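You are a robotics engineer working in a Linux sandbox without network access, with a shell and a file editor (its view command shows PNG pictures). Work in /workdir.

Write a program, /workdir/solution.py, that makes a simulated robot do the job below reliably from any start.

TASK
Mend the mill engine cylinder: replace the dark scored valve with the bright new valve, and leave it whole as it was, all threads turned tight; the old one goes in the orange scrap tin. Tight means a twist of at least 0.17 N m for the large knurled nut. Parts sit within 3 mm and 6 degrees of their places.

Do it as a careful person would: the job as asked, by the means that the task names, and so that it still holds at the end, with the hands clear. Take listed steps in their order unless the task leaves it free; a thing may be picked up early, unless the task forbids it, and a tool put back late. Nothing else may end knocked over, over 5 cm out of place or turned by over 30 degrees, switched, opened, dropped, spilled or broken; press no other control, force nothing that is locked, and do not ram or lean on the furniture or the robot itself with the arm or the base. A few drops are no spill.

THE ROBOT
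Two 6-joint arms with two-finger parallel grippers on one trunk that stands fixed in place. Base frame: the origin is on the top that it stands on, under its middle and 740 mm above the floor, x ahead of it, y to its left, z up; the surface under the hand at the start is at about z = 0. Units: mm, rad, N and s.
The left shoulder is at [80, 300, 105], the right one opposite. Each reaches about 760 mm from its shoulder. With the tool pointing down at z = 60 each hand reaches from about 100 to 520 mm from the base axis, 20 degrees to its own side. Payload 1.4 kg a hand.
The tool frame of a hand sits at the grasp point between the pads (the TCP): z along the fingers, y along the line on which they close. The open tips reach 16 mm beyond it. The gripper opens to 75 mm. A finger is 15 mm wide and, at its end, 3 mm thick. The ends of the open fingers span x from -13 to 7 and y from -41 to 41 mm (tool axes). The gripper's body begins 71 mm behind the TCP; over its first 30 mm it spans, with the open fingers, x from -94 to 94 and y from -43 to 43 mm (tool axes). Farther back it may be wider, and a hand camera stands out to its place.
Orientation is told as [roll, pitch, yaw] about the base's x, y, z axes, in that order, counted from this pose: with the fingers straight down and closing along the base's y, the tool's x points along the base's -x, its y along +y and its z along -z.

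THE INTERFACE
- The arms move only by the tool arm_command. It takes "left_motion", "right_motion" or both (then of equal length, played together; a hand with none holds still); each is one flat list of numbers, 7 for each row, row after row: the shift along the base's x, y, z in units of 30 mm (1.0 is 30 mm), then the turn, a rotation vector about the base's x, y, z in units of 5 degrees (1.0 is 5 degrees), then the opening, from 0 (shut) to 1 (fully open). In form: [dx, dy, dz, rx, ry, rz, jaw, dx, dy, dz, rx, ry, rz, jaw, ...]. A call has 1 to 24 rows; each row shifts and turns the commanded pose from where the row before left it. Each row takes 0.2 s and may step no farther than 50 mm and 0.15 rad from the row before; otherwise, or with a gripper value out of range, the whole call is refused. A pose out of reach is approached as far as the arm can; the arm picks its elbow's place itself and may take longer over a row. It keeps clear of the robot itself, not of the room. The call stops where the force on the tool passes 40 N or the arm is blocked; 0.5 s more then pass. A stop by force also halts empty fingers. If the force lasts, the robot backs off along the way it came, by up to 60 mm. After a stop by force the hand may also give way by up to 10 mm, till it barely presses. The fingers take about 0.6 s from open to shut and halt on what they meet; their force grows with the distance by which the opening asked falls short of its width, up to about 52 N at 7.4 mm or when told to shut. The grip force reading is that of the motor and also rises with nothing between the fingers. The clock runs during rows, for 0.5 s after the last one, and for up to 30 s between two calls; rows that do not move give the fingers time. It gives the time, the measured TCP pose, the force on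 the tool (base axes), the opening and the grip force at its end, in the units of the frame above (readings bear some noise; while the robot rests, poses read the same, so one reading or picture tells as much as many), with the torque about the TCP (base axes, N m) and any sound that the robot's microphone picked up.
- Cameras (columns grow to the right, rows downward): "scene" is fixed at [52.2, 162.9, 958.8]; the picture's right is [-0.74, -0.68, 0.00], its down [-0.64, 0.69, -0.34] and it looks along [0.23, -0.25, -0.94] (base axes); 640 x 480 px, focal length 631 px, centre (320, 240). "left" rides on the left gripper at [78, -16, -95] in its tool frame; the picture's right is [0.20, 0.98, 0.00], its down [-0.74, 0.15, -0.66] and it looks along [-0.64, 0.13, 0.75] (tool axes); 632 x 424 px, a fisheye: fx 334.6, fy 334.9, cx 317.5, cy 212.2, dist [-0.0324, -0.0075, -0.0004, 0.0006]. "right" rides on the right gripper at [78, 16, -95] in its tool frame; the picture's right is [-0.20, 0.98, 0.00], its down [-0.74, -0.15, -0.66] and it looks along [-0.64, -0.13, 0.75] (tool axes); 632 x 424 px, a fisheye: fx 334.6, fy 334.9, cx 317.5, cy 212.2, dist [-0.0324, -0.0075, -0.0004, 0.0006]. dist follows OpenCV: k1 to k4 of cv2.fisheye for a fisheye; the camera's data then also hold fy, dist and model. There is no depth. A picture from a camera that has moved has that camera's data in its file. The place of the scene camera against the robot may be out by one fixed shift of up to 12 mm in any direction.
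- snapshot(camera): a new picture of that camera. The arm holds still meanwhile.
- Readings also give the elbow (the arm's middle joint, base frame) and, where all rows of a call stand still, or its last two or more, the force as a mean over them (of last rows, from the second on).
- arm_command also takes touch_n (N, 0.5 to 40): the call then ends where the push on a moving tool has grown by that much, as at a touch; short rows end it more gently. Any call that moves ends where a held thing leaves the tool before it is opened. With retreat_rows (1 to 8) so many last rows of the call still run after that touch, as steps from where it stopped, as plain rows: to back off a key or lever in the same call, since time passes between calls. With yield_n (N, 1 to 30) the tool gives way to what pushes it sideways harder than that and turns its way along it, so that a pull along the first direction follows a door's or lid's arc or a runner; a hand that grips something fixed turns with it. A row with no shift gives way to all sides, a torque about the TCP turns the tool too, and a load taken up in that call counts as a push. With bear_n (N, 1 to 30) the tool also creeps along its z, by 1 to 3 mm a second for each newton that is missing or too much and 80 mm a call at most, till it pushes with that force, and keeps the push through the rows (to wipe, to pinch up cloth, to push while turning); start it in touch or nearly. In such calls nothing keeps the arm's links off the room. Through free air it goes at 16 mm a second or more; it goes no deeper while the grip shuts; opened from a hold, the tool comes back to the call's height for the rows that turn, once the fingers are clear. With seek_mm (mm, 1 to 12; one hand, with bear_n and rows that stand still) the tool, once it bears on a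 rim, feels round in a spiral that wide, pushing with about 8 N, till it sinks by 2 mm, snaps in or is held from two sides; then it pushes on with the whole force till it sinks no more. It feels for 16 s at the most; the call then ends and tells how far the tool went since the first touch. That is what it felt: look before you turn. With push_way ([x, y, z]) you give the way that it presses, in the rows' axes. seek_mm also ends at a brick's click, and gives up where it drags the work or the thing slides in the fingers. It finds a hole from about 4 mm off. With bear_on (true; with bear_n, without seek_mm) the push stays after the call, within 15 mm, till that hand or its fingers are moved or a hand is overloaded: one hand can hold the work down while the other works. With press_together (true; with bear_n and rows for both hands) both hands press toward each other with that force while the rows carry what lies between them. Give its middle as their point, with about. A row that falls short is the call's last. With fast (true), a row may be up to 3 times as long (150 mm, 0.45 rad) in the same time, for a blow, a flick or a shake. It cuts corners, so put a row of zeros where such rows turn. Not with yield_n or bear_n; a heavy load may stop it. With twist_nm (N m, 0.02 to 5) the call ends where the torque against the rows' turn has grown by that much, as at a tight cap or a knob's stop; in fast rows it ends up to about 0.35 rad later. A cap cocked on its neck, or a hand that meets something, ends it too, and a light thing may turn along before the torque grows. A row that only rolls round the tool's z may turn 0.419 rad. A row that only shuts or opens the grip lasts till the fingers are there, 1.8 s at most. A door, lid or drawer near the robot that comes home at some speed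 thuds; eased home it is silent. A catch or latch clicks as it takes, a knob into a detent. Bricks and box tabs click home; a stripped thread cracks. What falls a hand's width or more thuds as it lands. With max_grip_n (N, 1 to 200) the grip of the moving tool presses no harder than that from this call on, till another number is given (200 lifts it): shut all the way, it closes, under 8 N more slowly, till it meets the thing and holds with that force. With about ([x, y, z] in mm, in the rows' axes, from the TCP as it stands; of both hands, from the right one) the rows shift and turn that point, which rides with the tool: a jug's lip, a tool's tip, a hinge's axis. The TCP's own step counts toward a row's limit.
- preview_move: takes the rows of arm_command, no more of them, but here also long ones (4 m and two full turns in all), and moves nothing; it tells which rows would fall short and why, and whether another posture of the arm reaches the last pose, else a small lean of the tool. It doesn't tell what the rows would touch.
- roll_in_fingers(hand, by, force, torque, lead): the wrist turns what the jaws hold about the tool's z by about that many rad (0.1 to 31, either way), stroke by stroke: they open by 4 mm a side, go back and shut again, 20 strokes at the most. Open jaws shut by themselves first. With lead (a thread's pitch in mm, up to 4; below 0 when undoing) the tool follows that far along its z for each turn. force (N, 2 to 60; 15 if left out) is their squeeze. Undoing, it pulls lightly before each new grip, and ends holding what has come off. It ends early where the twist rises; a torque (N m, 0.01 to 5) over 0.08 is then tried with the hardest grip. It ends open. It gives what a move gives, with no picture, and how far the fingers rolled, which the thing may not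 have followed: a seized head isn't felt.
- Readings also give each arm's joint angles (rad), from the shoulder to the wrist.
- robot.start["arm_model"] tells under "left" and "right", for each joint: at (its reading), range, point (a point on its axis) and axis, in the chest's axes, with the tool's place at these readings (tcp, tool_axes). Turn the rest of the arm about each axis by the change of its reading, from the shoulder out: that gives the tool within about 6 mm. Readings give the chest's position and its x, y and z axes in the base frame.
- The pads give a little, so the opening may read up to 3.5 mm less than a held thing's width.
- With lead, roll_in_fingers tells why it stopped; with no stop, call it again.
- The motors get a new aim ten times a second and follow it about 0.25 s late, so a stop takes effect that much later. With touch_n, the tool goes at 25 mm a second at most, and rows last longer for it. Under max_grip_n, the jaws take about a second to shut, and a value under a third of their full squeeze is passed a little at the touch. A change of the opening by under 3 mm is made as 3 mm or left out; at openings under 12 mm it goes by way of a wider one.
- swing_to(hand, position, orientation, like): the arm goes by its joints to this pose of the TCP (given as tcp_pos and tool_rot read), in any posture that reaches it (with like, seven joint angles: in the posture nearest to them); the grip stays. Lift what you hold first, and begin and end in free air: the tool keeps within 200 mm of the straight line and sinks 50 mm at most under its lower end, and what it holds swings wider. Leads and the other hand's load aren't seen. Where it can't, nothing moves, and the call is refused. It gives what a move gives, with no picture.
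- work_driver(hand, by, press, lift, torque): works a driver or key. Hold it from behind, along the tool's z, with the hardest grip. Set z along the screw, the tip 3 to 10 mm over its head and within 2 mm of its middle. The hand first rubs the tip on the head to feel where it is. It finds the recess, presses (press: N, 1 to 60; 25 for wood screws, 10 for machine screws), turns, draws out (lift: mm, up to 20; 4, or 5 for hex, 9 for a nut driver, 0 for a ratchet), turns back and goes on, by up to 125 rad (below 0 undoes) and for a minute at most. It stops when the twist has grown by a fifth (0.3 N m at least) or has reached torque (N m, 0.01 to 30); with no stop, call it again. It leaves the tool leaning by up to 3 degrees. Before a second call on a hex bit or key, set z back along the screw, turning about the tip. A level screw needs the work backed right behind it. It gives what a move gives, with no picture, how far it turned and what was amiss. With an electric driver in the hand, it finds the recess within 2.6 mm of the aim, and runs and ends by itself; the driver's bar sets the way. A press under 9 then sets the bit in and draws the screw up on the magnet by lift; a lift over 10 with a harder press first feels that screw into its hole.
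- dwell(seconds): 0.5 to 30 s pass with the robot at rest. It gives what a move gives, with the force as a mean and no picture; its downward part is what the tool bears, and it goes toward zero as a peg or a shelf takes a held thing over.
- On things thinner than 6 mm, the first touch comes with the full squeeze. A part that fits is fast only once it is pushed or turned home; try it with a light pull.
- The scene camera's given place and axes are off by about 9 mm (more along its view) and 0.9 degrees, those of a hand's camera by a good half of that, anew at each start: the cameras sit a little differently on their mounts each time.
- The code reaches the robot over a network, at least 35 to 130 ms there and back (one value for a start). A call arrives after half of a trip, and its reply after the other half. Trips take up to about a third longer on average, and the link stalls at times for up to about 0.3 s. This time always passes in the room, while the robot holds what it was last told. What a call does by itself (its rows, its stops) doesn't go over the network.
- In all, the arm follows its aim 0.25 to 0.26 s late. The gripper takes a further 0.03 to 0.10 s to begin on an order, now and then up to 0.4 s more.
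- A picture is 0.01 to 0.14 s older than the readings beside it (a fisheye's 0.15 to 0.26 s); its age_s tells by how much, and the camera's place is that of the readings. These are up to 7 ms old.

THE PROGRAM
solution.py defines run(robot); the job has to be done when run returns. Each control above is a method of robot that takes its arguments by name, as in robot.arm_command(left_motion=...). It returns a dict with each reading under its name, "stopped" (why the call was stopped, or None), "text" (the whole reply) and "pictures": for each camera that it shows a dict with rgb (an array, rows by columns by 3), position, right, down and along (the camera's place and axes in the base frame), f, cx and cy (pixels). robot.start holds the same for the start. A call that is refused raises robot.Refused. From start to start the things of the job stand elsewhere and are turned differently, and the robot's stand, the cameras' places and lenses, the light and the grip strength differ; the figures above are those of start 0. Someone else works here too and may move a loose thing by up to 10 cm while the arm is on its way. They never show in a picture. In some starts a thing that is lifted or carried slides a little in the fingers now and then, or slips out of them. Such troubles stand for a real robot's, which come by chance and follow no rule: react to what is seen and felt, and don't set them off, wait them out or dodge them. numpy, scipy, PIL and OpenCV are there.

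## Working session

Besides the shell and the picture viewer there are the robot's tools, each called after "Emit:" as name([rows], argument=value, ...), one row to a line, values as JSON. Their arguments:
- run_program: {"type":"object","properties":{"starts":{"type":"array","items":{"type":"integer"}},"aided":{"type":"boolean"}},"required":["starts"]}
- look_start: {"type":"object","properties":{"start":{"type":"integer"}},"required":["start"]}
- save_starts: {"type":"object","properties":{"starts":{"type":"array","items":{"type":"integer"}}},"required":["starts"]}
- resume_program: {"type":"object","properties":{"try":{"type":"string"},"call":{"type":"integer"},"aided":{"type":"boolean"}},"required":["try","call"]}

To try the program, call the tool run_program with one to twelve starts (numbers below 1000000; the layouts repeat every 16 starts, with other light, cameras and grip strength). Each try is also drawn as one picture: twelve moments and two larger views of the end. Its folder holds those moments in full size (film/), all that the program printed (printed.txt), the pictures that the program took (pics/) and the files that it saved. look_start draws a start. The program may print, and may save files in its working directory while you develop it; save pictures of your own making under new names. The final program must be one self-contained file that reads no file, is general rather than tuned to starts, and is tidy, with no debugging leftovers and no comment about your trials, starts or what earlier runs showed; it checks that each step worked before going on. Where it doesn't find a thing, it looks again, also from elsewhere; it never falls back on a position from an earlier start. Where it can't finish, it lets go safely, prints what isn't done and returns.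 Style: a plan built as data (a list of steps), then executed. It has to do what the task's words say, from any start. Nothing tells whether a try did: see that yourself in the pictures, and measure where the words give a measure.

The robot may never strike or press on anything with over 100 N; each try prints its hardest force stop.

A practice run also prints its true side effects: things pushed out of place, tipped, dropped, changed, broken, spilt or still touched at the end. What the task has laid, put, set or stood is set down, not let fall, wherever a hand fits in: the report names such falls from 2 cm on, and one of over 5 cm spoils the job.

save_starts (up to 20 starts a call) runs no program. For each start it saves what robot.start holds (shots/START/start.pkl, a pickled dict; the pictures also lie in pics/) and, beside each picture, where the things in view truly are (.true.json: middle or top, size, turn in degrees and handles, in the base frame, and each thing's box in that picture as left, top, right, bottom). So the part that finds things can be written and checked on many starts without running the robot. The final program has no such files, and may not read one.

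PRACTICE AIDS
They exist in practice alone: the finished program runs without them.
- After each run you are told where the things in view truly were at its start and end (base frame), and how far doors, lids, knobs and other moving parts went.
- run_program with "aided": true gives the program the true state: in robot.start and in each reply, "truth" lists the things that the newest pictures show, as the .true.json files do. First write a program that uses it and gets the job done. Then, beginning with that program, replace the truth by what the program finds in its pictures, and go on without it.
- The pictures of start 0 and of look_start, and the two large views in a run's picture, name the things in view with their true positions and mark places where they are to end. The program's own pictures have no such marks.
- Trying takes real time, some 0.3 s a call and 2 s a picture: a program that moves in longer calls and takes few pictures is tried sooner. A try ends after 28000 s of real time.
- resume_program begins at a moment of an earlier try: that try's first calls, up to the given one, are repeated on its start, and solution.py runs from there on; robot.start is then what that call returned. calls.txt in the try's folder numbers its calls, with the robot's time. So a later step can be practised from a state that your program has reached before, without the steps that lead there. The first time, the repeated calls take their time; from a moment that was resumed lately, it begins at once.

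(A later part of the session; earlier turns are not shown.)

```bash
cd /workdir/dev/src; cat 10_geom.py 20_shape.py 30_view.py
```

```text
import collections
import functools
import itertools

import cv2
import numpy as np
from scipy.spatial import ConvexHull
from scipy.spatial.transform import Rotation

# ---------------------------------------------------------------- geometry

DOWN = np.diag([-1.0, 1.0, -1.0])
UP = np.array([0.0, 0.0, 1.0])
DEG = np.pi / 180


def turn(vector):
    return cv2.Rodrigues(np.asarray(vector, float))[0]


def turn_vector(matrix):
    return Rotation.from_matrix(matrix[:3, :3]).as_rotvec()


def pose(position=(0, 0, 0), axes=None):
    out = np.eye(4)
    out[:3, 3] = position
    if axes is not None:
        out[:3, :3] = axes
    return out


def flat(x, y, z, yaw=0.0):
    return pose((x, y, z), turn((0, 0, yaw)))


def inverse(frame):
    return pose(-frame[:3, :3].T @ frame[:3, 3], frame[:3, :3].T)


def place(frame, points):
    return np.asarray(points, float) @ frame[:3, :3].T + frame[:3, 3]


def shifted(frame, by):
    return pose(frame[:3, 3] + by, frame[:3, :3])


def nudged(frame, step):
    """The frame shifted by step[:3] and turned about its own origin by step[3:], in outer axes."""
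    return pose(frame[:3, 3] + step[:3], turn(step[3:]) @ frame[:3, :3])


def step_between(start, end):
    return np.r_[end[:3, 3] - start[:3, 3], turn_vector(end[:3, :3] @ start[:3, :3].T)]


def yaw_of(frame):
    return np.arctan2(frame[1, 0], frame[0, 0])


def wrapped(angle, period=2 * np.pi):
    return (angle + period / 2) % period - period / 2


def unit(vector):
    return vector / (np.linalg.norm(vector, axis=-1, keepdims=True) + 1e-12)


def length(vector):
    return float(np.linalg.norm(vector))


# ---------------------------------------------------------------- shapes


class Shape:
    """Edges that a camera can see, and convex solids that hide what is behind them."""

    def __init__(self, spacing=3.0):
        self.spacing = spacing
        self.points, self.tangents = np.zeros((0, 3)), np.zeros((0, 3))
        self.solids, self.rounds = [], []

    def _add(self, points, tangents):
        self.points = np.vstack([self.points, points])
        self.tangents = np.vstack([self.tangents, np.broadcast_to(tangents, points.shape)])
        return self

    def line(self, a, b):
        a, b = np.array(a, float), np.array(b, float)
        count = max(1, round(length(b - a) / self.spacing))
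        return self._add(a + np.outer((np.arange(count) + 0.5) / count, b - a), unit(b - a))

    def outline(self, corners):
        for a, b in zip(corners, np.roll(corners, -1, axis=0)):
            self.line(a, b)
        return self

    def oblong(self, half_x, half_y, z):
        return self.outline([(half_x * i, half_y * j, z) for i, j in ((1, 1), (-1, 1), (-1, -1), (1, -1))])

    @staticmethod
    def _ring(axis, count):
        u, v = np.eye(3)[(axis + 1) % 3], np.eye(3)[(axis + 2) % 3]
        angle = (np.arange(count) + 0.5) * 2 * np.pi / count
        return np.outer(np.cos(angle), u) + np.outer(np.sin(angle), v)

    def circle(self, centre, radius, axis=2):
        ring = self._ring(axis, max(12, round(2 * np.pi * radius / self.spacing)))
        return self._add(centre + radius * ring, np.cross(np.eye(3)[axis], ring))

    def solid(self, corners):
        planes = ConvexHull(corners).equations
        self.solids.append(np.unique(planes.round(5), axis=0))
        return self

    def box(self, low, high, foot=True):
        corners = np.array(list(itertools.product(*zip(low, high))), float)
        for a, b in itertools.combinations(corners, 2):
            if np.count_nonzero(a != b) == 1 and (foot or max(a[2], b[2]) > low[2]):
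                self.line(a, b)
        return self.solid(corners)

    def rod(self, start, radius, extent, axis=2, ends=(0, 1)):
        start, along = np.array(start, float), np.eye(3)[axis] * extent
        for end in ends:
            self.circle(start + end * along, radius, axis)
        self.rounds.append((start, along, radius))
        ring = start + radius * self._ring(axis, 16)
        return self.solid(np.vstack([ring, ring + along]))

    def join(self, other, frame=np.eye(4)):
        axes = frame[:3, :3]
        self._add(place(frame, other.points), other.tangents @ axes.T)
        for planes in other.solids:
            normals = planes[:, :3] @ axes.T
            self.solids.append(np.c_[normals, planes[:, 3] - normals @ frame[:3, 3]])
        self.rounds += [(place(frame, start), axes @ along, radius) for start, along, radius in other.rounds]
        return self

    def hides(self, eye, points, skin=-0.3):
        """Which points lie behind one of the solids, these grown by skin."""
        hidden = np.zeros(len(points), bool)
        for planes in self.solids:
            at_eye = planes[:, :3] @ eye + planes[:, 3] - skin
            rate = (points - eye) @ planes[:, :3].T
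            rate[np.abs(rate) < 1e-9] = 1e-9
            crossing = -at_eye / rate
            enter = np.where(rate < 0, crossing, 0).max(axis=1)
            leave = np.where(rate > 0, crossing, 1).min(axis=1)
            hidden |= np.maximum(enter, 0) < np.minimum(leave, 1)
        return hidden

    def edges(self, eye):
        """The edge points seen from eye, with their directions."""
        points, tangents = [self.points], [self.tangents]
        for start, along, radius in self.rounds:
            axis = unit(along)
            to_eye = eye - start - axis * (axis @ (eye - start))
            if length(to_eye) > 1.2 * radius:
                near, count = radius / length(to_eye), max(1, round(length(along) / self.spacing))
                for side in (-1, 1):
                    rim = near * unit(to_eye) + side * np.sqrt(1 - near ** 2) * np.cross(axis, unit(to_eye))
                    points.append(start + radius * rim + np.outer((np.arange(count) + 0.5) / count, along))
                    tangents.append(np.tile(axis, (count, 1)))
        points, tangents = np.vstack(points), np.vstack(tangents)
        seen = ~self.hides(eye, points) & (np.abs((unit(points - eye) * tangents).sum(axis=1)) < 0.97)
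        return points[seen], tangents[seen]


FINGER_TIP = 15.5
FINGER = np.array([[6.1, 3.07, 14.26], [5.8, 0.5, 15.5], [-6.6, -0.46, 14.5], [6.15, 7.49, -11.0],
                   [6.05, 24.0, -50.5], [-75.15, 3.98, -61.0]])
FINGER_EDGES = ((0, 3, 8, 0.1, 0.9), (3, 4, 14, 0.07, 0.9), (5, 2, 18, 0.3, 0.95), (2, 1, 3, 0.2, 0.7),
                (1, 0, 1, 0.5, 0.5))


def gripper_shape(gap):
    shape = Shape()
    tip = [(6.2, 0, 16), (6.2, 3, 16), (-6.6, 0, 16), (-6.6, 3, 16)]
    knee = [(6.2, 0.8, -11), (6.2, 7.5, -11), (-30, 0.8, -11), (-30, 7.5, -11)]
    root = [(6.2, 2.5, -62), (6.2, 24, -50), (6.2, 24, -62), (-76, 3, -62), (-76, 24, -62)]
    for side in (-1, 1):
        for corners in (tip + knee, knee + root):
            shape.solid((np.array(corners) + (0, gap / 2, 0)) * (1, side, 1))
    return shape.solid(list(itertools.product((-94, 7), (-62, 62), (-100, -61))))


# ---------------------------------------------------------------- pictures


class View:
    """One picture and the place of the camera that took it."""

    def __init__(self, picture):
        self.rgb = np.asarray(picture["rgb"], np.uint8)
        self.height, self.width = self.rgb.shape[:2]
        self.focal = np.array([picture["f"], picture.get("fy", picture["f"])])
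        self.centre = np.array([picture["cx"], picture["cy"]]) - 0.5
        self.dist = np.array(picture["dist"]) if picture.get("model") == "fisheye" else None
        axes = Rotation.from_matrix(np.column_stack([picture[k] for k in ("right", "down", "along")]))
        self.frame = pose(picture["position"], axes.as_matrix())
        self.light = cv2.GaussianBlur(self.rgb.astype(np.float32) + 25, (0, 0), 0.7)
        self.tone = np.log(self.light)
        self.grey = self.tone.mean(axis=2)
        self.red, self.yellow = self.tone[..., 0] - self.tone[..., 1], self.tone[..., 1] - self.tone[..., 2]
        self.ink = 1.8 * self.tone - 0.8 * self.grey[..., None]
        self.covers = []

    def _bent(self, angle):
        return angle * np.polyval(np.r_[self.dist[::-1], 1], angle ** 2)

    def pixels(self, points):
        """Where points, given in the camera's own frame, lie in the picture."""
        if self.dist is None:
            return points[..., :2] / np.maximum(points[..., 2:], 1) * self.focal + self.centre
        radius = np.linalg.norm(points[..., :2], axis=-1, keepdims=True) + 1e-9
        angle = np.minimum(np.arctan2(radius, points[..., 2:]), 1.5)
        return points[..., :2] * self._bent(angle) / radius * self.focal + self.centre

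    def project(self, points):
        return self.pixels(place(inverse(self.frame), points))

    def rays(self, pixels):
        plane = (np.asarray(pixels, float) - self.centre) / self.focal
        depth = np.ones_like(plane[..., :1])
        if self.dist is not None:
            radius = np.linalg.norm(plane, axis=-1, keepdims=True) + 1e-9
            angle = radius.copy()
            for _ in range(6):
                angle += radius - self._bent(angle)
            plane, depth = plane * np.sin(angle) / radius, np.cos(angle)
        return unit(np.concatenate([plane, depth], axis=-1)) @ self.frame[:3, :3].T

    def on_level(self, pixels, z):
        """Where the rays through these pixels meet the height z."""
        rays = self.rays(pixels)
        return self.frame[:3, 3] + rays * ((z - self.frame[2, 3]) / np.minimum(rays[..., 2:], -0.02))

    def inside(self, pixels, border=4):
        inside = np.all((pixels >= border) & (pixels <= np.array([self.width, self.height]) - 1 - border), axis=-1)
        if self.dist is not None:
            inside &= np.linalg.norm(pixels - self.centre, axis=-1) < 328 - border
        return inside

    def clear(self, points, covers=()):
        """Which points, given in the camera's frame, are in the picture with nothing in front."""
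        clear = self.inside(self.pixels(points))
        for shape, frame, skin in [*self.covers, *covers]:
            back = inverse(frame)
            clear &= ~shape.hides(back[:3, 3], place(back, points), skin)
        return clear

    def edges(self, shape, frame, covers=()):
        """The visible edge points of a shape at frame (in the camera's frame), in the shape's own."""
        points, tangents = shape.edges(inverse(frame)[:3, 3])
        clear = self.clear(place(frame, points), covers)
        return points[clear], tangents[clear]

    def across(self, frame, points, tangents):
        """The pixels of edge points, and the directions across their edges."""
        pixels = self.pixels(place(frame, points))
        along = unit(self.pixels(place(frame, points + 0.05 * tangents)) - pixels)
        return pixels, along[:, ::-1] * (1, -1)

    @staticmethod
    def sample(image, pixels):
        pixels = pixels.astype(np.float32)
        return cv2.remap(image, pixels[..., 0], pixels[..., 1], cv2.INTER_LINEAR, borderMode=cv2.BORDER_REPLICATE)

    def steps(self, pixels, normals, reach, brighter=False):
        """Offsets and strengths of the strongest colour steps on a short line through each pixel."""
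        offsets = np.arange(-reach - 1.5, reach + 1.6, 0.5)
        line = pixels[:, None] + normals[:, None] * offsets[:, None]
        beside = normals[:, None, ::-1] * (1.2, -1.2)
        colour = sum(self.sample(self.light, line + k * beside) for k in (-1, 0, 1)) / 3
        change, level = colour[:, 4:] - colour[:, :-4], (colour[:, 4:] + colour[:, :-4]).mean(axis=2) / 2
        change = 1.8 * change - 0.8 * change.mean(axis=2, keepdims=True)
        rise = change.mean(axis=2) if brighter else np.sqrt((change ** 2).mean(axis=2))
        before, here, after = rise[:, :-2], rise[:, 1:-1], rise[:, 2:]
        peaks = np.where((here >= before) & (here > after), here / level[:, 1:-1], 0)
        where = offsets[3:-3] + 0.25 * np.clip((before - after) / (before - 2 * here + after - 1e-9), -1, 1)
        best = np.argsort(-peaks, axis=1)[:, :2 + int(reach) // 4]
        return np.take_along_axis(where, best, 1), np.take_along_axis(peaks, best, 1)


Fit = collections.namedtuple("Fit", "values information agree count")


def best_change(slopes, offsets, trust, at, reach, tries):
    """The change of the parameters that lays most edge points on a colour step, sought from several starts."""
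    size = len(at)
    changes = np.random.default_rng(0).normal(size=(tries, size))
    travel = np.sqrt(((changes @ slopes.T) ** 2).mean(axis=1))
    changes *= (np.minimum(1.5, 0.6 * reach / (travel + 1e-9)) * np.sqrt(np.linspace(0, 1, tries)))[:, None]
    for width in np.geomspace(max(reach / 3, 1.0), 0.7, 8 if tries > 1 else 4):
        misses = offsets - (changes @ slopes.T)[..., None]
        weights = trust / (1 + (misses / width) ** 2) ** 2
        nearest = weights.argmax(axis=2)[..., None]
        miss = np.take_along_axis(misses, nearest, 2)[..., 0]
        weight = np.take_along_axis(weights, nearest, 2)[..., 0] / width ** 2
        information = (slopes.T * weight[:, None]) @ slopes
        pull = (weight * miss) @ slopes - (at + changes)
        changes += np.linalg.solve(information + np.eye(size), pull[..., None])[..., 0]
    support = (trust * np.exp(-((offsets - (changes @ slopes.T)[..., None]) / 1.2) ** 2)).max(axis=2).sum(axis=1)
    best = np.argmax(support - 0.5 * ((at + changes) ** 2).sum(axis=1))
    return changes[best], information[best], support[best] / len(slopes)


def fit_edges(sights, frames_of, spread, reach=None, start=None, brighter=False):
    """Changes some values till the edges of a shape lie on colour steps.

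    Each sight is a view and a function that gives the shape's visible edges. frames_of(values) gives the shape's
    frame as each of these cameras has it, and spread is how uncertain the values are beforehand.
    """
    spread = np.asarray(spread, float)
    values = np.zeros(len(spread)) if start is None else np.array(start, float)
    while True:
        probes = [frames_of(values + 1e-3 * step) for step in np.diag(spread)]
        lines, slopes = [], []
        for k, ((view, edges), frame) in enumerate(zip(sights, frames_of(values))):
            points, tangents = edges(frame)
            if len(points) >= 4:
                pixels, normals = view.across(frame, points, tangents)
                moved = view.pixels(np.array([place(probe[k], points) for probe in probes]))
                slopes.append(((moved - pixels) * normals).sum(axis=2).T / 1e-3)
                lines.append((view, pixels, normals))
        if not lines:
            return Fit(values, np.zeros((len(spread),) * 2), 0.0, 0)
        slopes = np.vstack(slopes)
        reach = reach or int(np.clip(2.5 * np.sqrt((slopes ** 2).sum(axis=1).mean()), 5, 36))
        offsets, strengths = np.concatenate([view.steps(*line, reach, brighter) for view, *line in lines], axis=1)
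        trust = np.clip((strengths - 0.03) / 0.17, 0, 1)
        change, information, agree = best_change(slopes, offsets, trust, values / spread, reach,
                                                 1 if reach < 4 else 4 * reach)
        values = values + change * spread
        if reach <= 2:
            return Fit(values, information / np.outer(spread, spread), float(agree), len(trust))
        reach = max(2, round(reach / 2.3))
```

```bash
cd /workdir/dev/src; cat 40_calib.py 50_arm.py
```

```text
def calibrate_mount(shots, mount):
    """The camera's true frame in the tool's, from the fingers' outlines in shots of (view, gap)."""
    def outline(gap):
        points, tangents = [], []
        for side in (-1, 1):
            corners = (FINGER + (0, gap / 2, 0)) * (1, side, 1)
            for a, b, count, first, last in FINGER_EDGES:
                points.append(corners[a] + np.outer(np.linspace(first, last, count), corners[b] - corners[a]))
                tangents.append(np.tile(side * unit(corners[b] - corners[a]), (count, 1)))
        return np.vstack(points), np.vstack(tangents)

    shifts = np.array(list(itertools.product(np.arange(-15, 15.1, 1.5), repeat=3)))
    scores = np.zeros(len(shifts))
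    for view, gap in shots:
        points, tangents = outline(gap)
        normals = view.across(inverse(mount), points, tangents)[1]
        pixels = view.pixels(place(inverse(mount), points - shifts[:, None]))
        grey = cv2.GaussianBlur(view.grey, (0, 0), 1.5)
        rise = view.sample(grey, pixels + 2.5 * normals) - view.sample(grey, pixels - 2.5 * normals)
        scores += np.clip(rise, -0.3, 0.3).mean(axis=1)
    sights = [(view, lambda _, edges=outline(gap): edges) for view, gap in shots]
    fits = [fit_edges(sights, lambda values: [inverse(nudged(mount, values))] * len(shots), [4] * 3 + [0.3 * DEG] * 3,
                      8, np.r_[shift, 0, 0, 0], brighter=True) for shift in shifts[np.argsort(-scores)[:4]]]
    best = max(fits, key=lambda fit: fit.agree)
    return nudged(mount, best.values), best.agree


# ---------------------------------------------------------------- arms


class Trouble(Exception):
    """A step did not work out."""


def hand_pose(position, yaw, pitch=0.0):
    """The fingers down at position and turned by yaw; pitch lifts the camera's side."""
    return pose(position, turn((0, 0, yaw)) @ turn((0, pitch, 0)) @ DOWN)


class Arm:
    """One arm. Its poses are in the cylinder's frame: the motors' readings, corrected by what pictures have shown."""

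    JOINTS = [0, 1, 3, 4, 5, 6]
    FRICTION = np.array([5, 10, 7, 7, 6, 8]) * 1e-3

    def __init__(self, robot, side):
        self.robot, self.side = robot, side
        model, chest = robot.start["arm_model"][side], np.array(robot.start["chest position"]).round()
        self.home = np.array(model["at"])[self.JOINTS]
        self.limits = np.array(model["range"])[self.JOINTS]
        self.pivots = np.array(model["point"])[self.JOINTS] + chest
        self.axes = unit(np.array(model["axis"])[self.JOINTS])
        self.home_pose = pose(model["tcp"] + chest, Rotation.from_matrix(np.transpose(model["tool_axes"])).as_matrix())
        self.root, self.offsets, self.sag, self.jaw = np.eye(4), np.zeros(6), np.zeros(6), 1.0
        self.held, self.grip, self.calibrated = None, None, False
        self.take(robot.start, lost_aim=True)
        self.mount = inverse(self.forward(self.joints)) @ View(robot.start["pictures"][side]).frame

    def forward(self, joints, with_jacobian=False):
        """The tool's pose in the robot's own frame."""
        frame, pivots, axes = np.eye(4), [], []
        for pivot, axis, angle in zip(self.pivots, self.axes, joints - self.home):
            pivots.append(place(frame, pivot))
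            axes.append(frame[:3, :3] @ axis)
            link = turn(axis * angle)
            frame = frame @ pose(pivot - link @ pivot, link)
        frame = frame @ self.home_pose
        if not with_jacobian:
            return frame
        return frame, np.vstack([np.cross(axes, frame[:3, 3] - np.array(pivots)).T, np.transpose(axes)])

    def backward(self, goal, seed=None):
        """The joint angles for a pose in the robot's own frame, or None."""
        if seed is None:
            seed = self.home.copy()
            bearing = np.arctan2(*(goal[:2, 3] - self.pivots[0, :2])[::-1])
            seed[0] = bearing * np.sign(self.axes[0, 2])
            seed[5] = wrapped(np.arctan2(-goal[0, 1], goal[1, 1]) - bearing) * np.sign(self.axes[5, 2])
        joints, scale = np.array(seed, float), np.array([1, 1, 1, 200, 200, 200])
        for _ in range(20):
            frame, jacobian = self.forward(joints, True)
            miss, jacobian = step_between(frame, goal) * scale, jacobian * scale[:, None]
            if length(miss) < 0.005:
                return joints
            change = np.linalg.solve(jacobian.T @ jacobian + 4 * np.eye(6), jacobian.T @ miss)
            joints += change * min(1, 0.4 / np.abs(change).max())
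        return None

    def tool_at(self, joints):
        return self.root @ self.forward(joints + self.offsets)

    @property
    def tool(self):
        return self.tool_at(self.joints)

    @property
    def base(self):
        return place(self.root, self.pivots[0] * (1, 1, 0))

    def bearing(self, position):
        return np.arctan2(position[1] - self.base[1], position[0] - self.base[0])

    def solve(self, goal, seed=None):
        """The joint readings at a pose, and how near the nearest of them comes to its end (below 0: past it)."""
        joints = self.backward(inverse(self.root) @ goal, seed)
        if joints is None:
            return None, -1.0
        joints = joints - self.offsets
        return joints, float(np.minimum(joints - self.limits[:, 0], self.limits[:, 1] - joints).min())

    def reaches(self, goal, slack=0.03):
        return goal is not None and self.solve(goal)[1] > slack

    def leaning(self, goal, slack=0.04):
        """The pose itself or, where that is too high or too far, with the fingers leaning outward; else None."""
        bearing, lean = self.bearing(goal[:3, 3]), 0.0
        while lean < 42 * DEG:
            leant = nudged(goal, np.array([0, 0, 0, np.sin(bearing), -np.cos(bearing), 0]) * lean)
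            lack = slack - self.solve(leant)[1]
            if lack < 0:
                return leant
            lean += np.clip(0.7 * lack, 0.005, 0.15)
        return None

    def joints_for(self, goal, seed=None):
        joints, slack = (None, -1.0) if goal is None else self.solve(goal, seed)
        if slack < -0.08:
            raise Trouble(f"the {self.side} hand cannot reach its goal")
        return joints

    def heading(self, tool):
        """The yaw of a hand's pose, counted within half a turn of the arm's bearing."""
        bearing = self.bearing(tool[:3, 3])
        return bearing + wrapped(yaw_of(tool[:3, :3] @ DOWN) - bearing)

    def lifted(self, goal, height):
        return self.leaning(shifted(goal, UP * height), 0.015)

    def take(self, reply, lost_aim=False):
        """Takes in the readings of a reply."""
        def reading(name):
            return np.array(reply[f"{self.side}_{name}"], float)
        read = pose(reading("tcp_pos"), Rotation.from_euler("xyz", reading("tool_rot")).as_matrix() @ DOWN)
        rounded = reading("joint angles")[self.JOINTS]
        joints = self.backward(read, rounded)
        self.joints = rounded if joints is None else joints
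        self.gap, self.grip_force = float(reading("finger_gap")), float(reading("gripper_force"))
        self.force, self.torque = reading("ft_force"), reading("torque")
        if lost_aim:
            self.aim = self.joints + self.sag

    def play(self, path, **options):
        """Sends the aim along a list of joint angles. Tells whether the call ran to its end."""
        largest = np.array([45, 0.14]) * (3 if options.get("fast") else 1)
        aims, rows = [self.aim], []
        for joints in path:
            start, joints = aims[-1], np.clip(joints, self.limits[:, 0] + 0.004, self.limits[:, 1] - 0.004)
            size = np.linalg.norm(step_between(self.forward(start), self.forward(joints)).reshape(2, 3), axis=1)
            count = int((size / largest).max()) + 1
            for k in range(1, count + 1):
                aims.append(start + (joints - start) * k / count)
                step = step_between(self.forward(aims[-2]), self.forward(aims[-1]))
                rows.append([*(step[:3] / 30), *(step[3:] / (5 * DEG)), self.jaw])
        for first in range(0, len(rows), 24):
            motion = np.ravel(rows[first:first + 24]).tolist()
            reply = self.robot.arm_command(**{f"{self.side}_motion": motion}, **options)
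            self.aim = aims[min(first + 24, len(rows))]
            cut_short = bool(reply["stopped"]) or "out of reach" in reply["text"]
            self.take(reply, lost_aim=cut_short or "bear_n" in options)
            if self.held and self.gap < self.held.extent(self.grip[1, :3]) * 2 - 6:
                part, self.held = self.held, None
                part.frame, part.sure = self.tool @ self.grip, False
                raise Trouble(f"the {part.name} slipped out of the fingers")
            if cut_short:
                return False
        return True

    def follow(self, path, **options):
        """Moves along a list of joint angles, leading each joint by its friction."""
        aims, before, lead = [], self.joints, self.aim - self.joints - self.sag
        for joints in path:
            change = joints - before
            lead = np.where(np.abs(change) > 1.5e-3, self.FRICTION * np.sign(change), lead)
            lead = np.clip(lead, -self.FRICTION, self.FRICTION)
            aims.append(joints + lead + self.sag)
            before = joints
        return self.play(aims, **options)

    def slide(self, goal, pace=12.0, **options):
        """A straight move, at pace mm a row."""
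        self.joints_for(goal, self.joints)
        start, path = self.tool, [self.joints]
        step = step_between(start, goal)
        count = int(max(1, np.ceil(length(step[:3]) / pace), np.ceil(length(step[3:]) / 0.1)))
        for k in range(1, count + 1):
            path.append(self.joints_for(nudged(start, step * k / count), path[-1]))
        return self.follow(path[1:], **options)

    def settle(self, goal, within=0.7, tries=6):
        """Works the joints up to a pose close by, against their friction and the load."""
        wanted = self.joints_for(goal, self.joints)
        for _ in range(tries):
            miss = step_between(self.tool, goal)
            if length(miss[:3]) < within and length(miss[3:]) < within * DEG:
                break
            error = wanted - self.joints
            way = np.sign(error)
            aim = way * np.maximum(way * (self.aim + 0.8 * error), way * (wanted + self.sag) + 0.6 * self.FRICTION)
            aim = np.where(np.abs(error) > 1e-3, aim, self.aim)
            self.play([self.aim + np.clip(aim - self.aim, -0.03, 0.03)])
            lag = self.aim - self.joints
            self.sag = np.clip(self.sag, lag - 1.4 * self.FRICTION, lag + 1.4 * self.FRICTION)
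        return length(step_between(self.tool, goal)[:3])

    def set_jaw(self, gap, relax=False, **options):
        """Opens or shuts the fingers; with relax, the arm stops pushing on what it touches."""
        self.jaw = float(np.clip(gap / 75, 0, 1))
        self.play([self.joints + self.sag if relax else self.aim], **options)

    def snap(self):
        """A picture of the hand's camera, taken at rest."""
        view = View(self.robot.snapshot(camera=self.side)["pictures"][self.side])
        view.frame = self.tool @ self.mount
        view.covers = [(gripper_shape(self.gap), inverse(self.mount), 1.5)]
        return view
```

```bash
cd /workdir/dev/src; cat 60_things.py 65_pose.py 70_bench.py 75_find.py
```

```text
# ---------------------------------------------------------------- the things of the job
# Places are told in the cylinder's frame: its origin is on the table under the valve, x points to the piston rod.

BOARD_TOP, PORT_FACE, STUD_TOP, STUD_X = 12.0, 82.0, 123.0, 29.0
BOARD = ((-270, -70, 0), (270, 180, BOARD_TOP))
TIN_INSIDE = (48, 33)
BASE_PLATE = ((-77.8, -51.8, BOARD_TOP), (77.8, 51.8, 26.3))


def is_mat(view):
    return (view.red < -0.07) & (view.yellow > 0.01)


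def is_wood(view):
    return (np.abs(view.red - 0.15) < 0.09) & (np.abs(view.yellow - 0.25) < 0.11)


def is_blue(view):
    return view.red + view.yellow < -0.33


def is_brass(view):
    return (view.yellow > 0.37) & (view.red < 0.22 + 0.25 * view.yellow)


def is_bronze(view):
    return (view.yellow > 0.12) & (np.abs(view.red - 0.25) < 0.15) & (view.grey < 4.75)


def is_steel(view):
    return np.hypot(view.red - 0.01, view.yellow - 0.01) < 0.1


def is_orange(view):
    return (view.red > 0.42) & (view.yellow > 0.22)


def cylinder_shape():
    shape = Shape().box(*BASE_PLATE).join(Shape(6).box(*BOARD)).oblong(39, 25, PORT_FACE)
    shape.solid(list(itertools.product((-39, 39), (-25, 25), (26, PORT_FACE))))
    shape.rod((46.8, 0, 55.6), 8.7, 9.5, 0, ends=(1,)).rod((56.3, 0, 55.6), 3, 20, 0, ends=())
    for side in (-1, 1):
        shape.rod((46.8 * side, 0, 55.6), 25.7, -6.1 * side, 0)
        shape.rod((STUD_X * side, 0, PORT_FACE), 2.7, STUD_TOP - PORT_FACE, ends=())
    return shape


def slab_shape(half_height, chamfer=0.0, window=None):
    shape, corners = Shape(), []
    for side in (-1, 1):
        for inset, z in ((chamfer, half_height), (0, half_height - chamfer)):
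            corners += itertools.product((inset - 39, 39 - inset), (inset - 25, 25 - inset), (z * side,))
        shape.oblong(39, 25, (half_height - chamfer) * side)
        for x in (-STUD_X, STUD_X):
            shape.join(Shape(2).circle(np.array((x, 0, half_height * side)), 3.6))
        if window:
            shape.oblong(*window, half_height * side)
    return shape.solid(corners)


def nut_shape():
    shape = Shape(2).rod((0, 0, -4.8), 12.28, 11.3)
    return shape.circle(np.array((0, 0, 6.5)), 3.2).circle(np.array((0, 0, -4.8)), 3.2)


def valve_shape():
    shape = Shape(2).box((-12, -11, -8.5), (12, 11, 3.3))
    return shape.box((2.8, -10.3, 3.3), (7.9, 10.3, 8.5)).box((-7.9, -10.3, 3.3), (-2.8, 10.3, 8.5))


def tin_shape():
    shape = Shape(4).solid(list(itertools.product((-55, 55), (-40, 40), (-11, 11))))
    for side in (-1, 1):
        shape.line((-44, 40 * side, 11), (44, 40 * side, 11)).line((55 * side, -29, 11), (55 * side, 29, 11))
        shape.line((-44, 40 * side, -11), (44, 40 * side, -11)).line((55 * side, -29, -11), (55 * side, 29, -11))
    return shape


class Part:
    """A loose thing. Its frame sits at its middle; seat is that frame when the part is in its place.

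    It looks the same after each of turns equal turns about its z. ups are the axes that may point up as it lies.
    grip_depth is how far beyond the TCP its middle is held, and mouth the height at which it meets its guide.
    """

    def __init__(self, name, shape, half, colour, ups, seat=None, grip_depth=12.5, mouth=None, turns=2):
        self.name, self.shape, self.half, self.colour = name, shape, np.array(half, float), colour
        self.ups, self.turns, self.grip_depth, self.mouth = np.array(ups, float), turns, grip_depth, mouth
        self.seat = self.frame = None if seat is None else pose(seat)
        self.fitted = self.sure = seat is not None
        self.radius = length(self.half[:2]) if turns == 2 else half[0]
        self.boxes = [(-self.half, self.half)]

    def copies(self, frame):
        return [frame @ flat(0, 0, 0, 2 * np.pi * k / self.turns) for k in range(self.turns)]

    def extent(self, direction):
        """How far the part reaches from its middle along a direction in its own frame."""
        if self.turns == 2:
            return float(np.abs(direction) @ self.half)
        return float(length(direction[:2]) * self.radius + abs(direction[2]) * self.half[2])


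def make_parts():
    x, y, z = np.eye(3)
    parts = [Part(f"{end} nut", nut_shape(), (12.3, 12.3, 6.5), is_brass, (z, x), (stud, 0, 118.5), 12.0, 129.5, 12)
             for end, stud in (("rear", -STUD_X), ("front", STUD_X))]
    parts += [Part("plate", slab_shape(5, 0.5), (39, 25, 5), is_steel, (z,), (0, 0, 107), 12.5, 128.0),
              Part("chest", slab_shape(10, window=(17.8, 16.2)), (39, 25, 10), is_blue, (z, y), (0, 0, 92), 9.5, 133.0),
              Part("tin", tin_shape(), (55, 40, 11), is_orange, (z,))]
    parts += [Part(name, valve_shape(), (12, 11, 8.5), colour, (z, -z, x, y), (0, 0, 90.5), 12.5, 93.5)
              for name, colour in (("old valve", is_bronze), ("new valve", is_brass))]
    parts = {part.name: part for part in parts}
    parts["new valve"].frame, parts["new valve"].fitted, parts["new valve"].sure = None, False, False
    parts["tin"].boxes = [((-55, -40, -11), (55, 40, -7)), ((-55, -40, -11), (-49, 40, 11)), ((49, -40, -11), (55, 40, 11)),
                          ((-55, -40, -11), (55, -34, 11)), ((-55, 34, -11), (55, 40, 11))]
    return parts


# ---------------------------------------------------------------- how a loose part lies


def edge_maps(view, centre, size, blur):
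    """For eight directions, how much each pixel of a patch looks like an edge that runs that way."""
    patch = view.sample(view.ink, np.stack(np.meshgrid(*[np.arange(-size, size + 1)] * 2), axis=-1) + centre)
    right, down = cv2.Sobel(patch, -1, 1, 0) / 4, cv2.Sobel(patch, -1, 0, 1) / 4
    maps = []
    for angle in np.arange(8) * np.pi / 8:
        across, along = (np.sqrt(((right * np.cos(a) + down * np.sin(a)) ** 2).mean(axis=2))
                         for a in (angle, angle + np.pi / 2))
        strength = np.clip((across - 1.2 * along - 0.015) / 0.11, 0, 1).astype(np.float32)
        maps.append(cv2.GaussianBlur(cv2.dilate(strength, np.ones((3, 3))) if blur > 1 else strength, (0, 0), blur))
    return np.array(maps)


class Patch:
    """The part of a picture round a point, for trying out many poses of a shape."""

    def __init__(self, view, position, radius, slack, blur):
        self.view, self.back = view, inverse(view.frame)
        self.scale = view.focal[0] / length(place(self.back, position))
        self.centre, self.slack = view.project(position).round(), int(slack * self.scale)
        self.size = int(1.5 * radius * self.scale) + self.slack + 8
        self.maps = edge_maps(view, self.centre, self.size, blur)
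        self.windows = np.lib.stride_tricks.sliding_window_view(self.maps, (2 * self.slack + 1,) * 2, axis=(1, 2))

    def support(self, shape, frame):
        """How many millimetres of the shape's edges are borne out, less those that aren't, and at what shift."""
        seen = self.back @ frame
        points, tangents = self.view.edges(shape, seen)
        if len(points) < 4:
            return 0.0, np.zeros(3)
        pixels, normals = self.view.across(seen, points, tangents)
        weights = shape.spacing * np.linalg.norm(np.cross(unit(points - inverse(seen)[:3, 3]), tangents), axis=1)
        way = np.round(np.arctan2(normals[:, 1], normals[:, 0]) * 8 / np.pi).astype(int) % 8
        column, row = np.clip(np.round(pixels - self.centre) + self.size - self.slack, 0,
                              2 * (self.size - self.slack)).astype(int).T
        scores = np.tensordot(weights, self.windows[way, row, column], 1) - 0.3 * weights.sum()
        at = np.unravel_index(scores.argmax(), scores.shape)
        rays = self.view.rays([self.centre, self.centre + np.array(at[::-1]) - self.slack])
        return float(scores[at]), (rays[1] - rays[0]) * length(seen[:3, 3])


# ---------------------------------------------------------------- keeping track


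def spot_cylinder(view):
    """The likeliest frame of the cylinder, by the colours of the board and the mat round it, and how well it fits."""
    cell = 6.0
    x, y = np.meshgrid(np.arange(-250, 900, cell), np.arange(-750, 750, cell), indexing="ij")

    def from_above(image, z):
        points = np.stack([x, y, np.full_like(x, z)], axis=-1)
        pixels = view.project(points)
        ahead = (points - view.frame[:3, 3]) @ view.frame[:3, 2] > 0
        return view.sample(image.astype(np.float32), pixels) * (view.inside(pixels) & ahead)

    wood, mat = from_above(is_wood(view), BOARD_TOP), from_above(is_mat(view), BOARD_TOP)
    blue = from_above(is_blue(view) - 0.5 * (is_wood(view) | is_mat(view)), 70)
    around = np.stack(np.meshgrid(*[np.arange(-60, 61) * cell] * 2, [0], indexing="ij"), axis=-1)[:, :, 0]
    best = (-np.inf, None)
    for yaw in np.arange(0, 360, 3) * DEG:
        u, v = np.moveaxis(around @ turn((0, 0, yaw)), -1, 0)[:2]
        beyond = np.maximum(np.abs(u) - 270, np.abs(v - 55) - 125)
        base = (np.abs(u) < 78) & (np.abs(v) < 52)
        board, rim, body = (beyond < 0) & ~base, (beyond > 0) & (beyond < 40), (np.abs(u) < 45) & (np.abs(v) < 35)
        layers = ((wood, 1.0 * board - rim - 2.0 * base), (mat, 1.0 * rim - board - base), (blue, 8.0 * body))
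        score = sum(cv2.filter2D(image, -1, weights.astype(np.float32), borderType=cv2.BORDER_CONSTANT)
                    for image, weights in layers) / board.sum()
        at = np.unravel_index(score.argmax(), score.shape)
        if score[at] > best[0]:
            best = (float(score[at]), flat(x[at], y[at], 0, yaw))
    return best[1], best[0]


class Bench:
    """The arms and the things, as far as the pictures have shown them.

    A Kalman filter holds the steady error of each joint's reading and where the cylinder stands.
    """

    PASSING_ERROR = np.array([3, 2.5, 2.5, 2.5, 2.5, 2.5]) * 1e-3

    def __init__(self, robot):
        self.robot, self.parts = robot, make_parts()
        self.arms = [Arm(robot, "left"), Arm(robot, "right")]
        self.cylinder, self.clutter = cylinder_shape(), []
        self.state, self.doubt, self.main = np.zeros(15), None, None

    def assume_cylinder(self, frame):
        self.state[12:] = frame[0, 3], frame[1, 3], yaw_of(frame)
        self.doubt = np.diag(np.r_[[0.022] * 12, 18, 18, 2.5 * DEG] ** 2)
        self.spread_state()

    def spread_state(self):
        for k, arm in enumerate(self.arms):
            arm.root = inverse(flat(self.state[12], self.state[13], 0, self.state[14]))
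            arm.offsets = self.state[6 * k:6 * k + 6].copy()

    def landmarks(self):
        shape = Shape().join(self.cylinder)
        for part in self.parts.values():
            if part.fitted:
                shape.join(part.shape, part.frame)
        return shape

    def covers(self, view, part, skin):
        """What may stand in front of a part in a picture."""
        back = inverse(view.frame)
        return [(self.cylinder, back, skin)] + [(other.shape, back @ other.frame, skin) for other in self.parts.values()
                                                if other.frame is not None and other is not part and other.name != "tin"
                                                and all(other is not arm.held for arm in self.arms)]

    def overview(self):
        """A picture of the fixed camera, with its place set right by the board and the cylinder."""
        view = View(self.robot.snapshot(camera="scene")["pictures"]["scene"])
        told = self.arms[0].root @ view.frame
        fit = fit_edges([(view, functools.partial(view.edges, self.landmarks()))],
                        lambda values: [inverse(nudged(told, values))], [10] * 3 + [0.8 * DEG] * 3)
        view.frame = nudged(told, fit.values) if fit.agree > 0.25 else told
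        view.agree = fit.agree
        return view

    def look(self, arm):
        """Takes a picture, and learns from it how a held part sits and where the hand truly is."""
        view = arm.snap()
        if arm.held:
            self.see_held(arm, view)
            view.covers.append((arm.held.shape, inverse(arm.mount) @ arm.grip, 1.5))
        view.agree = self.see_landmarks(arm, view)
        return view

    def see_held(self, arm, view):
        edges = functools.partial(view.edges, arm.held.shape)
        for spread in (1.0, 3.0):
            fit = fit_edges([(view, edges)], lambda values: [inverse(arm.mount) @ nudged(arm.grip, values)],
                            np.array([2, 0.4, 2, 0.7 * DEG, 3 * DEG, 0.7 * DEG]) * spread)
            if fit.agree > 0.35:
                arm.grip = nudged(arm.grip, fit.values)
                break
        view.held_agree = fit.agree

    def see_landmarks(self, arm, view):
        own = slice(6 * self.arms.index(arm), 6 * self.arms.index(arm) + 6)
        edges = functools.partial(view.edges, self.landmarks())
        for widen in (1.0, 3.0):
            root = np.linalg.cholesky(self.doubt)

            def frames_of(values):
                state = self.state + root @ values[:15]
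                tool = arm.forward(arm.joints + state[own] + values[15:])
                return [inverse(tool @ arm.mount) @ flat(state[12], state[13], 0, state[14])]

            spread = np.r_[np.ones(15), self.PASSING_ERROR * widen]
            fit = fit_edges([(view, edges)], frames_of, spread)
            if fit.agree > 0.35 and fit.count > 20:
                doubt = np.linalg.inv(0.3 * fit.information + np.diag(spread ** -2.0))[:15, :15]
                self.state = self.state + root @ fit.values[:15]
                self.doubt = root @ doubt @ root.T
                self.spread_state()
                arm.offsets += fit.values[15:]
                view.frame = arm.tool @ arm.mount
                return fit.agree
        return 0.0


# ---------------------------------------------------------------- finding loose parts


def ground(bench, points, part):
    """The height of the surface on which a part would lie at these points."""
    top = max([PORT_FACE] + [slab.seat[2, 3] + slab.half[2] for slab in map(bench.parts.get, ("chest", "plate"))
                             if slab.fitted and slab is not part])
    height, tin = np.zeros(np.shape(points)[:-1]), bench.parts["tin"]
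    for low, high in (BOARD, BASE_PLATE, ((-39, -25), (39, 25, top))):
        height[np.all((points[..., :2] > low[:2]) & (points[..., :2] < high[:2]), axis=-1)] = high[2]
    if tin.sure and part is not tin:
        height[np.all(np.abs(place(inverse(tin.frame), points)[..., :2]) < TIN_INSIDE, axis=-1)] = tin.frame[2, 3] - 7
    return height


def spots(bench, view, part):
    """Places at which a picture shows a blob of the part's colour and size, as (score, position), best first."""
    cell = 2.5
    points = np.stack(np.meshgrid(np.arange(-480, 480, cell), np.arange(-400, 195, cell), [0], indexing="ij"), -1)[:, :, 0]
    points[..., 2] = ground(bench, points, part) + part.half[2]
    local = place(inverse(view.frame), points)
    likeness = np.where(is_mat(view) | is_wood(view), 0, 0.3) + 0.7 * part.colour(view)
    likeness = view.sample(likeness.astype(np.float32), view.pixels(local))
    some = likeness > 0
    likeness[some] *= view.clear(local[some], bench.covers(view, part, 2.5))
    inner, outer = (cv2.GaussianBlur(likeness, (0, 0), k * part.radius / cell) for k in (0.45, 1.2))
    score = 2 * (inner - outer)
    peaks = (score > 0.12) & (score >= cv2.dilate(score, np.ones((int(3 * part.radius / cell),) * 2)))
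    return sorted(zip(score[peaks], points[peaks]), key=lambda spot: -spot[0])


def resting_axes(part, leaning):
    """The ways in which a part may lie: flat on a face, or else leaning on something."""
    leans = [np.eye(3)] if not leaning else [turn(tilt * DEG * np.array([np.cos(way), np.sin(way), 0]))
                                             for tilt in (20, 36) for way in np.arange(8) * np.pi / 4]
    for up in part.ups:
        upright = turn(np.cross(up, UP) * np.pi / 2) if up[2] == 0 else np.diag([1, up[2], up[2]])
        for yaw in np.arange(0, 360 / part.turns if up[2] else 360, 15 if leaning else 7.5):
            yield from (lean @ turn((0, 0, yaw * DEG)) @ upright for lean in leans)


def nearest_to_rays(views, points, guess):
    """The point nearest to the rays from the cameras through these points, held weakly to a guess."""
    matrix, pull = 0.02 * np.eye(3), 0.02 * guess
    for view, point in zip(views, points):
        ray = unit(point - view.frame[:3, 3])
        across = np.eye(3) - np.outer(ray, ray)
        matrix, pull = matrix + across, pull + across @ point
    return np.linalg.solve(matrix, pull)


def colour_share(view, part, frame):
    """How much of the part's picture at this frame has its colour, and how much shows the bare table."""
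    grid = np.array(list(itertools.product(np.linspace(-0.65, 0.65, 7), repeat=3))) * part.half
    points = place(inverse(view.frame) @ frame, grid)
    pixels = view.pixels(points[view.clear(points)]).round().astype(int)
    if len(pixels) < 20:
        return 0.0, 1.0
    own = part.colour(view)[pixels[:, 1], pixels[:, 0]]
    return own.mean(), ((is_mat(view) | is_wood(view))[pixels[:, 1], pixels[:, 0]] & ~own).mean()


def fit_part(bench, views, part, frame, shift, tilt):
    """Lays a part's edges on those in the views. The cameras of all but the last may be a little out of place."""
    def frames_of(values):
        slips = [*values[6:].reshape(-1, 3), np.zeros(3)]
        return [inverse(shifted(view.frame, slip)) @ nudged(frame, values[:6]) for view, slip in zip(views, slips)]

    sights = [(view, functools.partial(view.edges, part.shape, covers=bench.covers(view, part, 0.5))) for view in views]
    yaw = 0.01 if part.turns > 2 and abs(frame[2, 2]) > 0.9 else 4
    fit = fit_edges(sights, frames_of, [shift, shift, 0.7 * shift, tilt * DEG, tilt * DEG, yaw * DEG]
                    + [1.5] * (3 * len(views) - 3))
    return nudged(frame, fit.values[:6]), fit


def work_out_pose(bench, views, part, positions):
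    """How a part lies that shows near these positions in these views, and how well that is borne out."""
    patches = [Patch(view, position, part.radius, 4 + 0.3 * part.radius, 1.5) for view, position in zip(views, positions)]
    results = []
    for leaning in (False, True) if part.radius < 20 else (False,):
        guesses = []
        for axes in resting_axes(part, leaning):
            scores, shifts = zip(*[patch.support(part.shape, pose(position, axes))
                                   for patch, position in zip(patches, positions)])
            guesses.append((sum(scores), axes, np.add(positions, shifts)))
        tried = []
        for _, axes, points in sorted(guesses, key=lambda guess: -guess[0]):
            if len(tried) < 6 and all(length(turn_vector(copy[:3, :3].T @ other)) > 20 * DEG
                                      for other in tried for copy in part.copies(pose(axes=axes))):
                tried.append(axes)
                rest = np.r_[points[-1, :2], ground(bench, points[-1], part) + part.extent(axes[2])]
                frame, fit = fit_part(bench, views, part, pose(nearest_to_rays(views, points, rest), axes), 2,
                                      8 if leaning else 0.7)
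                results.append(((fit.agree - 0.3) * fit.count * (0.9 if leaning else 1), fit.agree, frame))
    _, agree, frame = max(results, key=lambda result: result[0])
    return frame, agree


def levelled(frame, within=7 * DEG):
    """The frame set flat on its nearest face, if it is nearly so."""
    axis = np.abs(frame[2, :3]).argmax()
    lean = np.cross(frame[:3, axis] * np.sign(frame[2, axis]), UP)
    if length(lean) > np.sin(within):
        return frame.copy()
    return nudged(frame, np.r_[0, 0, 0, unit(lean) * np.arcsin(length(lean))])


def lies_flat(frame):
    return np.abs(frame[2, :3]).max() > 0.9999


def sits_in_place(part, frame):
    """Whether a part at this frame is on its seat or, if it is a nut, on its stud."""
    if part.seat is None:
        return False
    miss = step_between(part.seat, nearest_copy(part, frame, part.seat))
    if part.turns > 2:
        return length(miss[:2]) < 3.5 and abs(miss[2] - 3) < 6
    return length(miss[:2]) < 2.5 and abs(miss[2]) < 2 and length(miss[3:]) < 4.5 * DEG


def nearest_copy(part, frame, like):
    return min(part.copies(frame), key=lambda copy: length(step_between(copy, like)[3:]))
```

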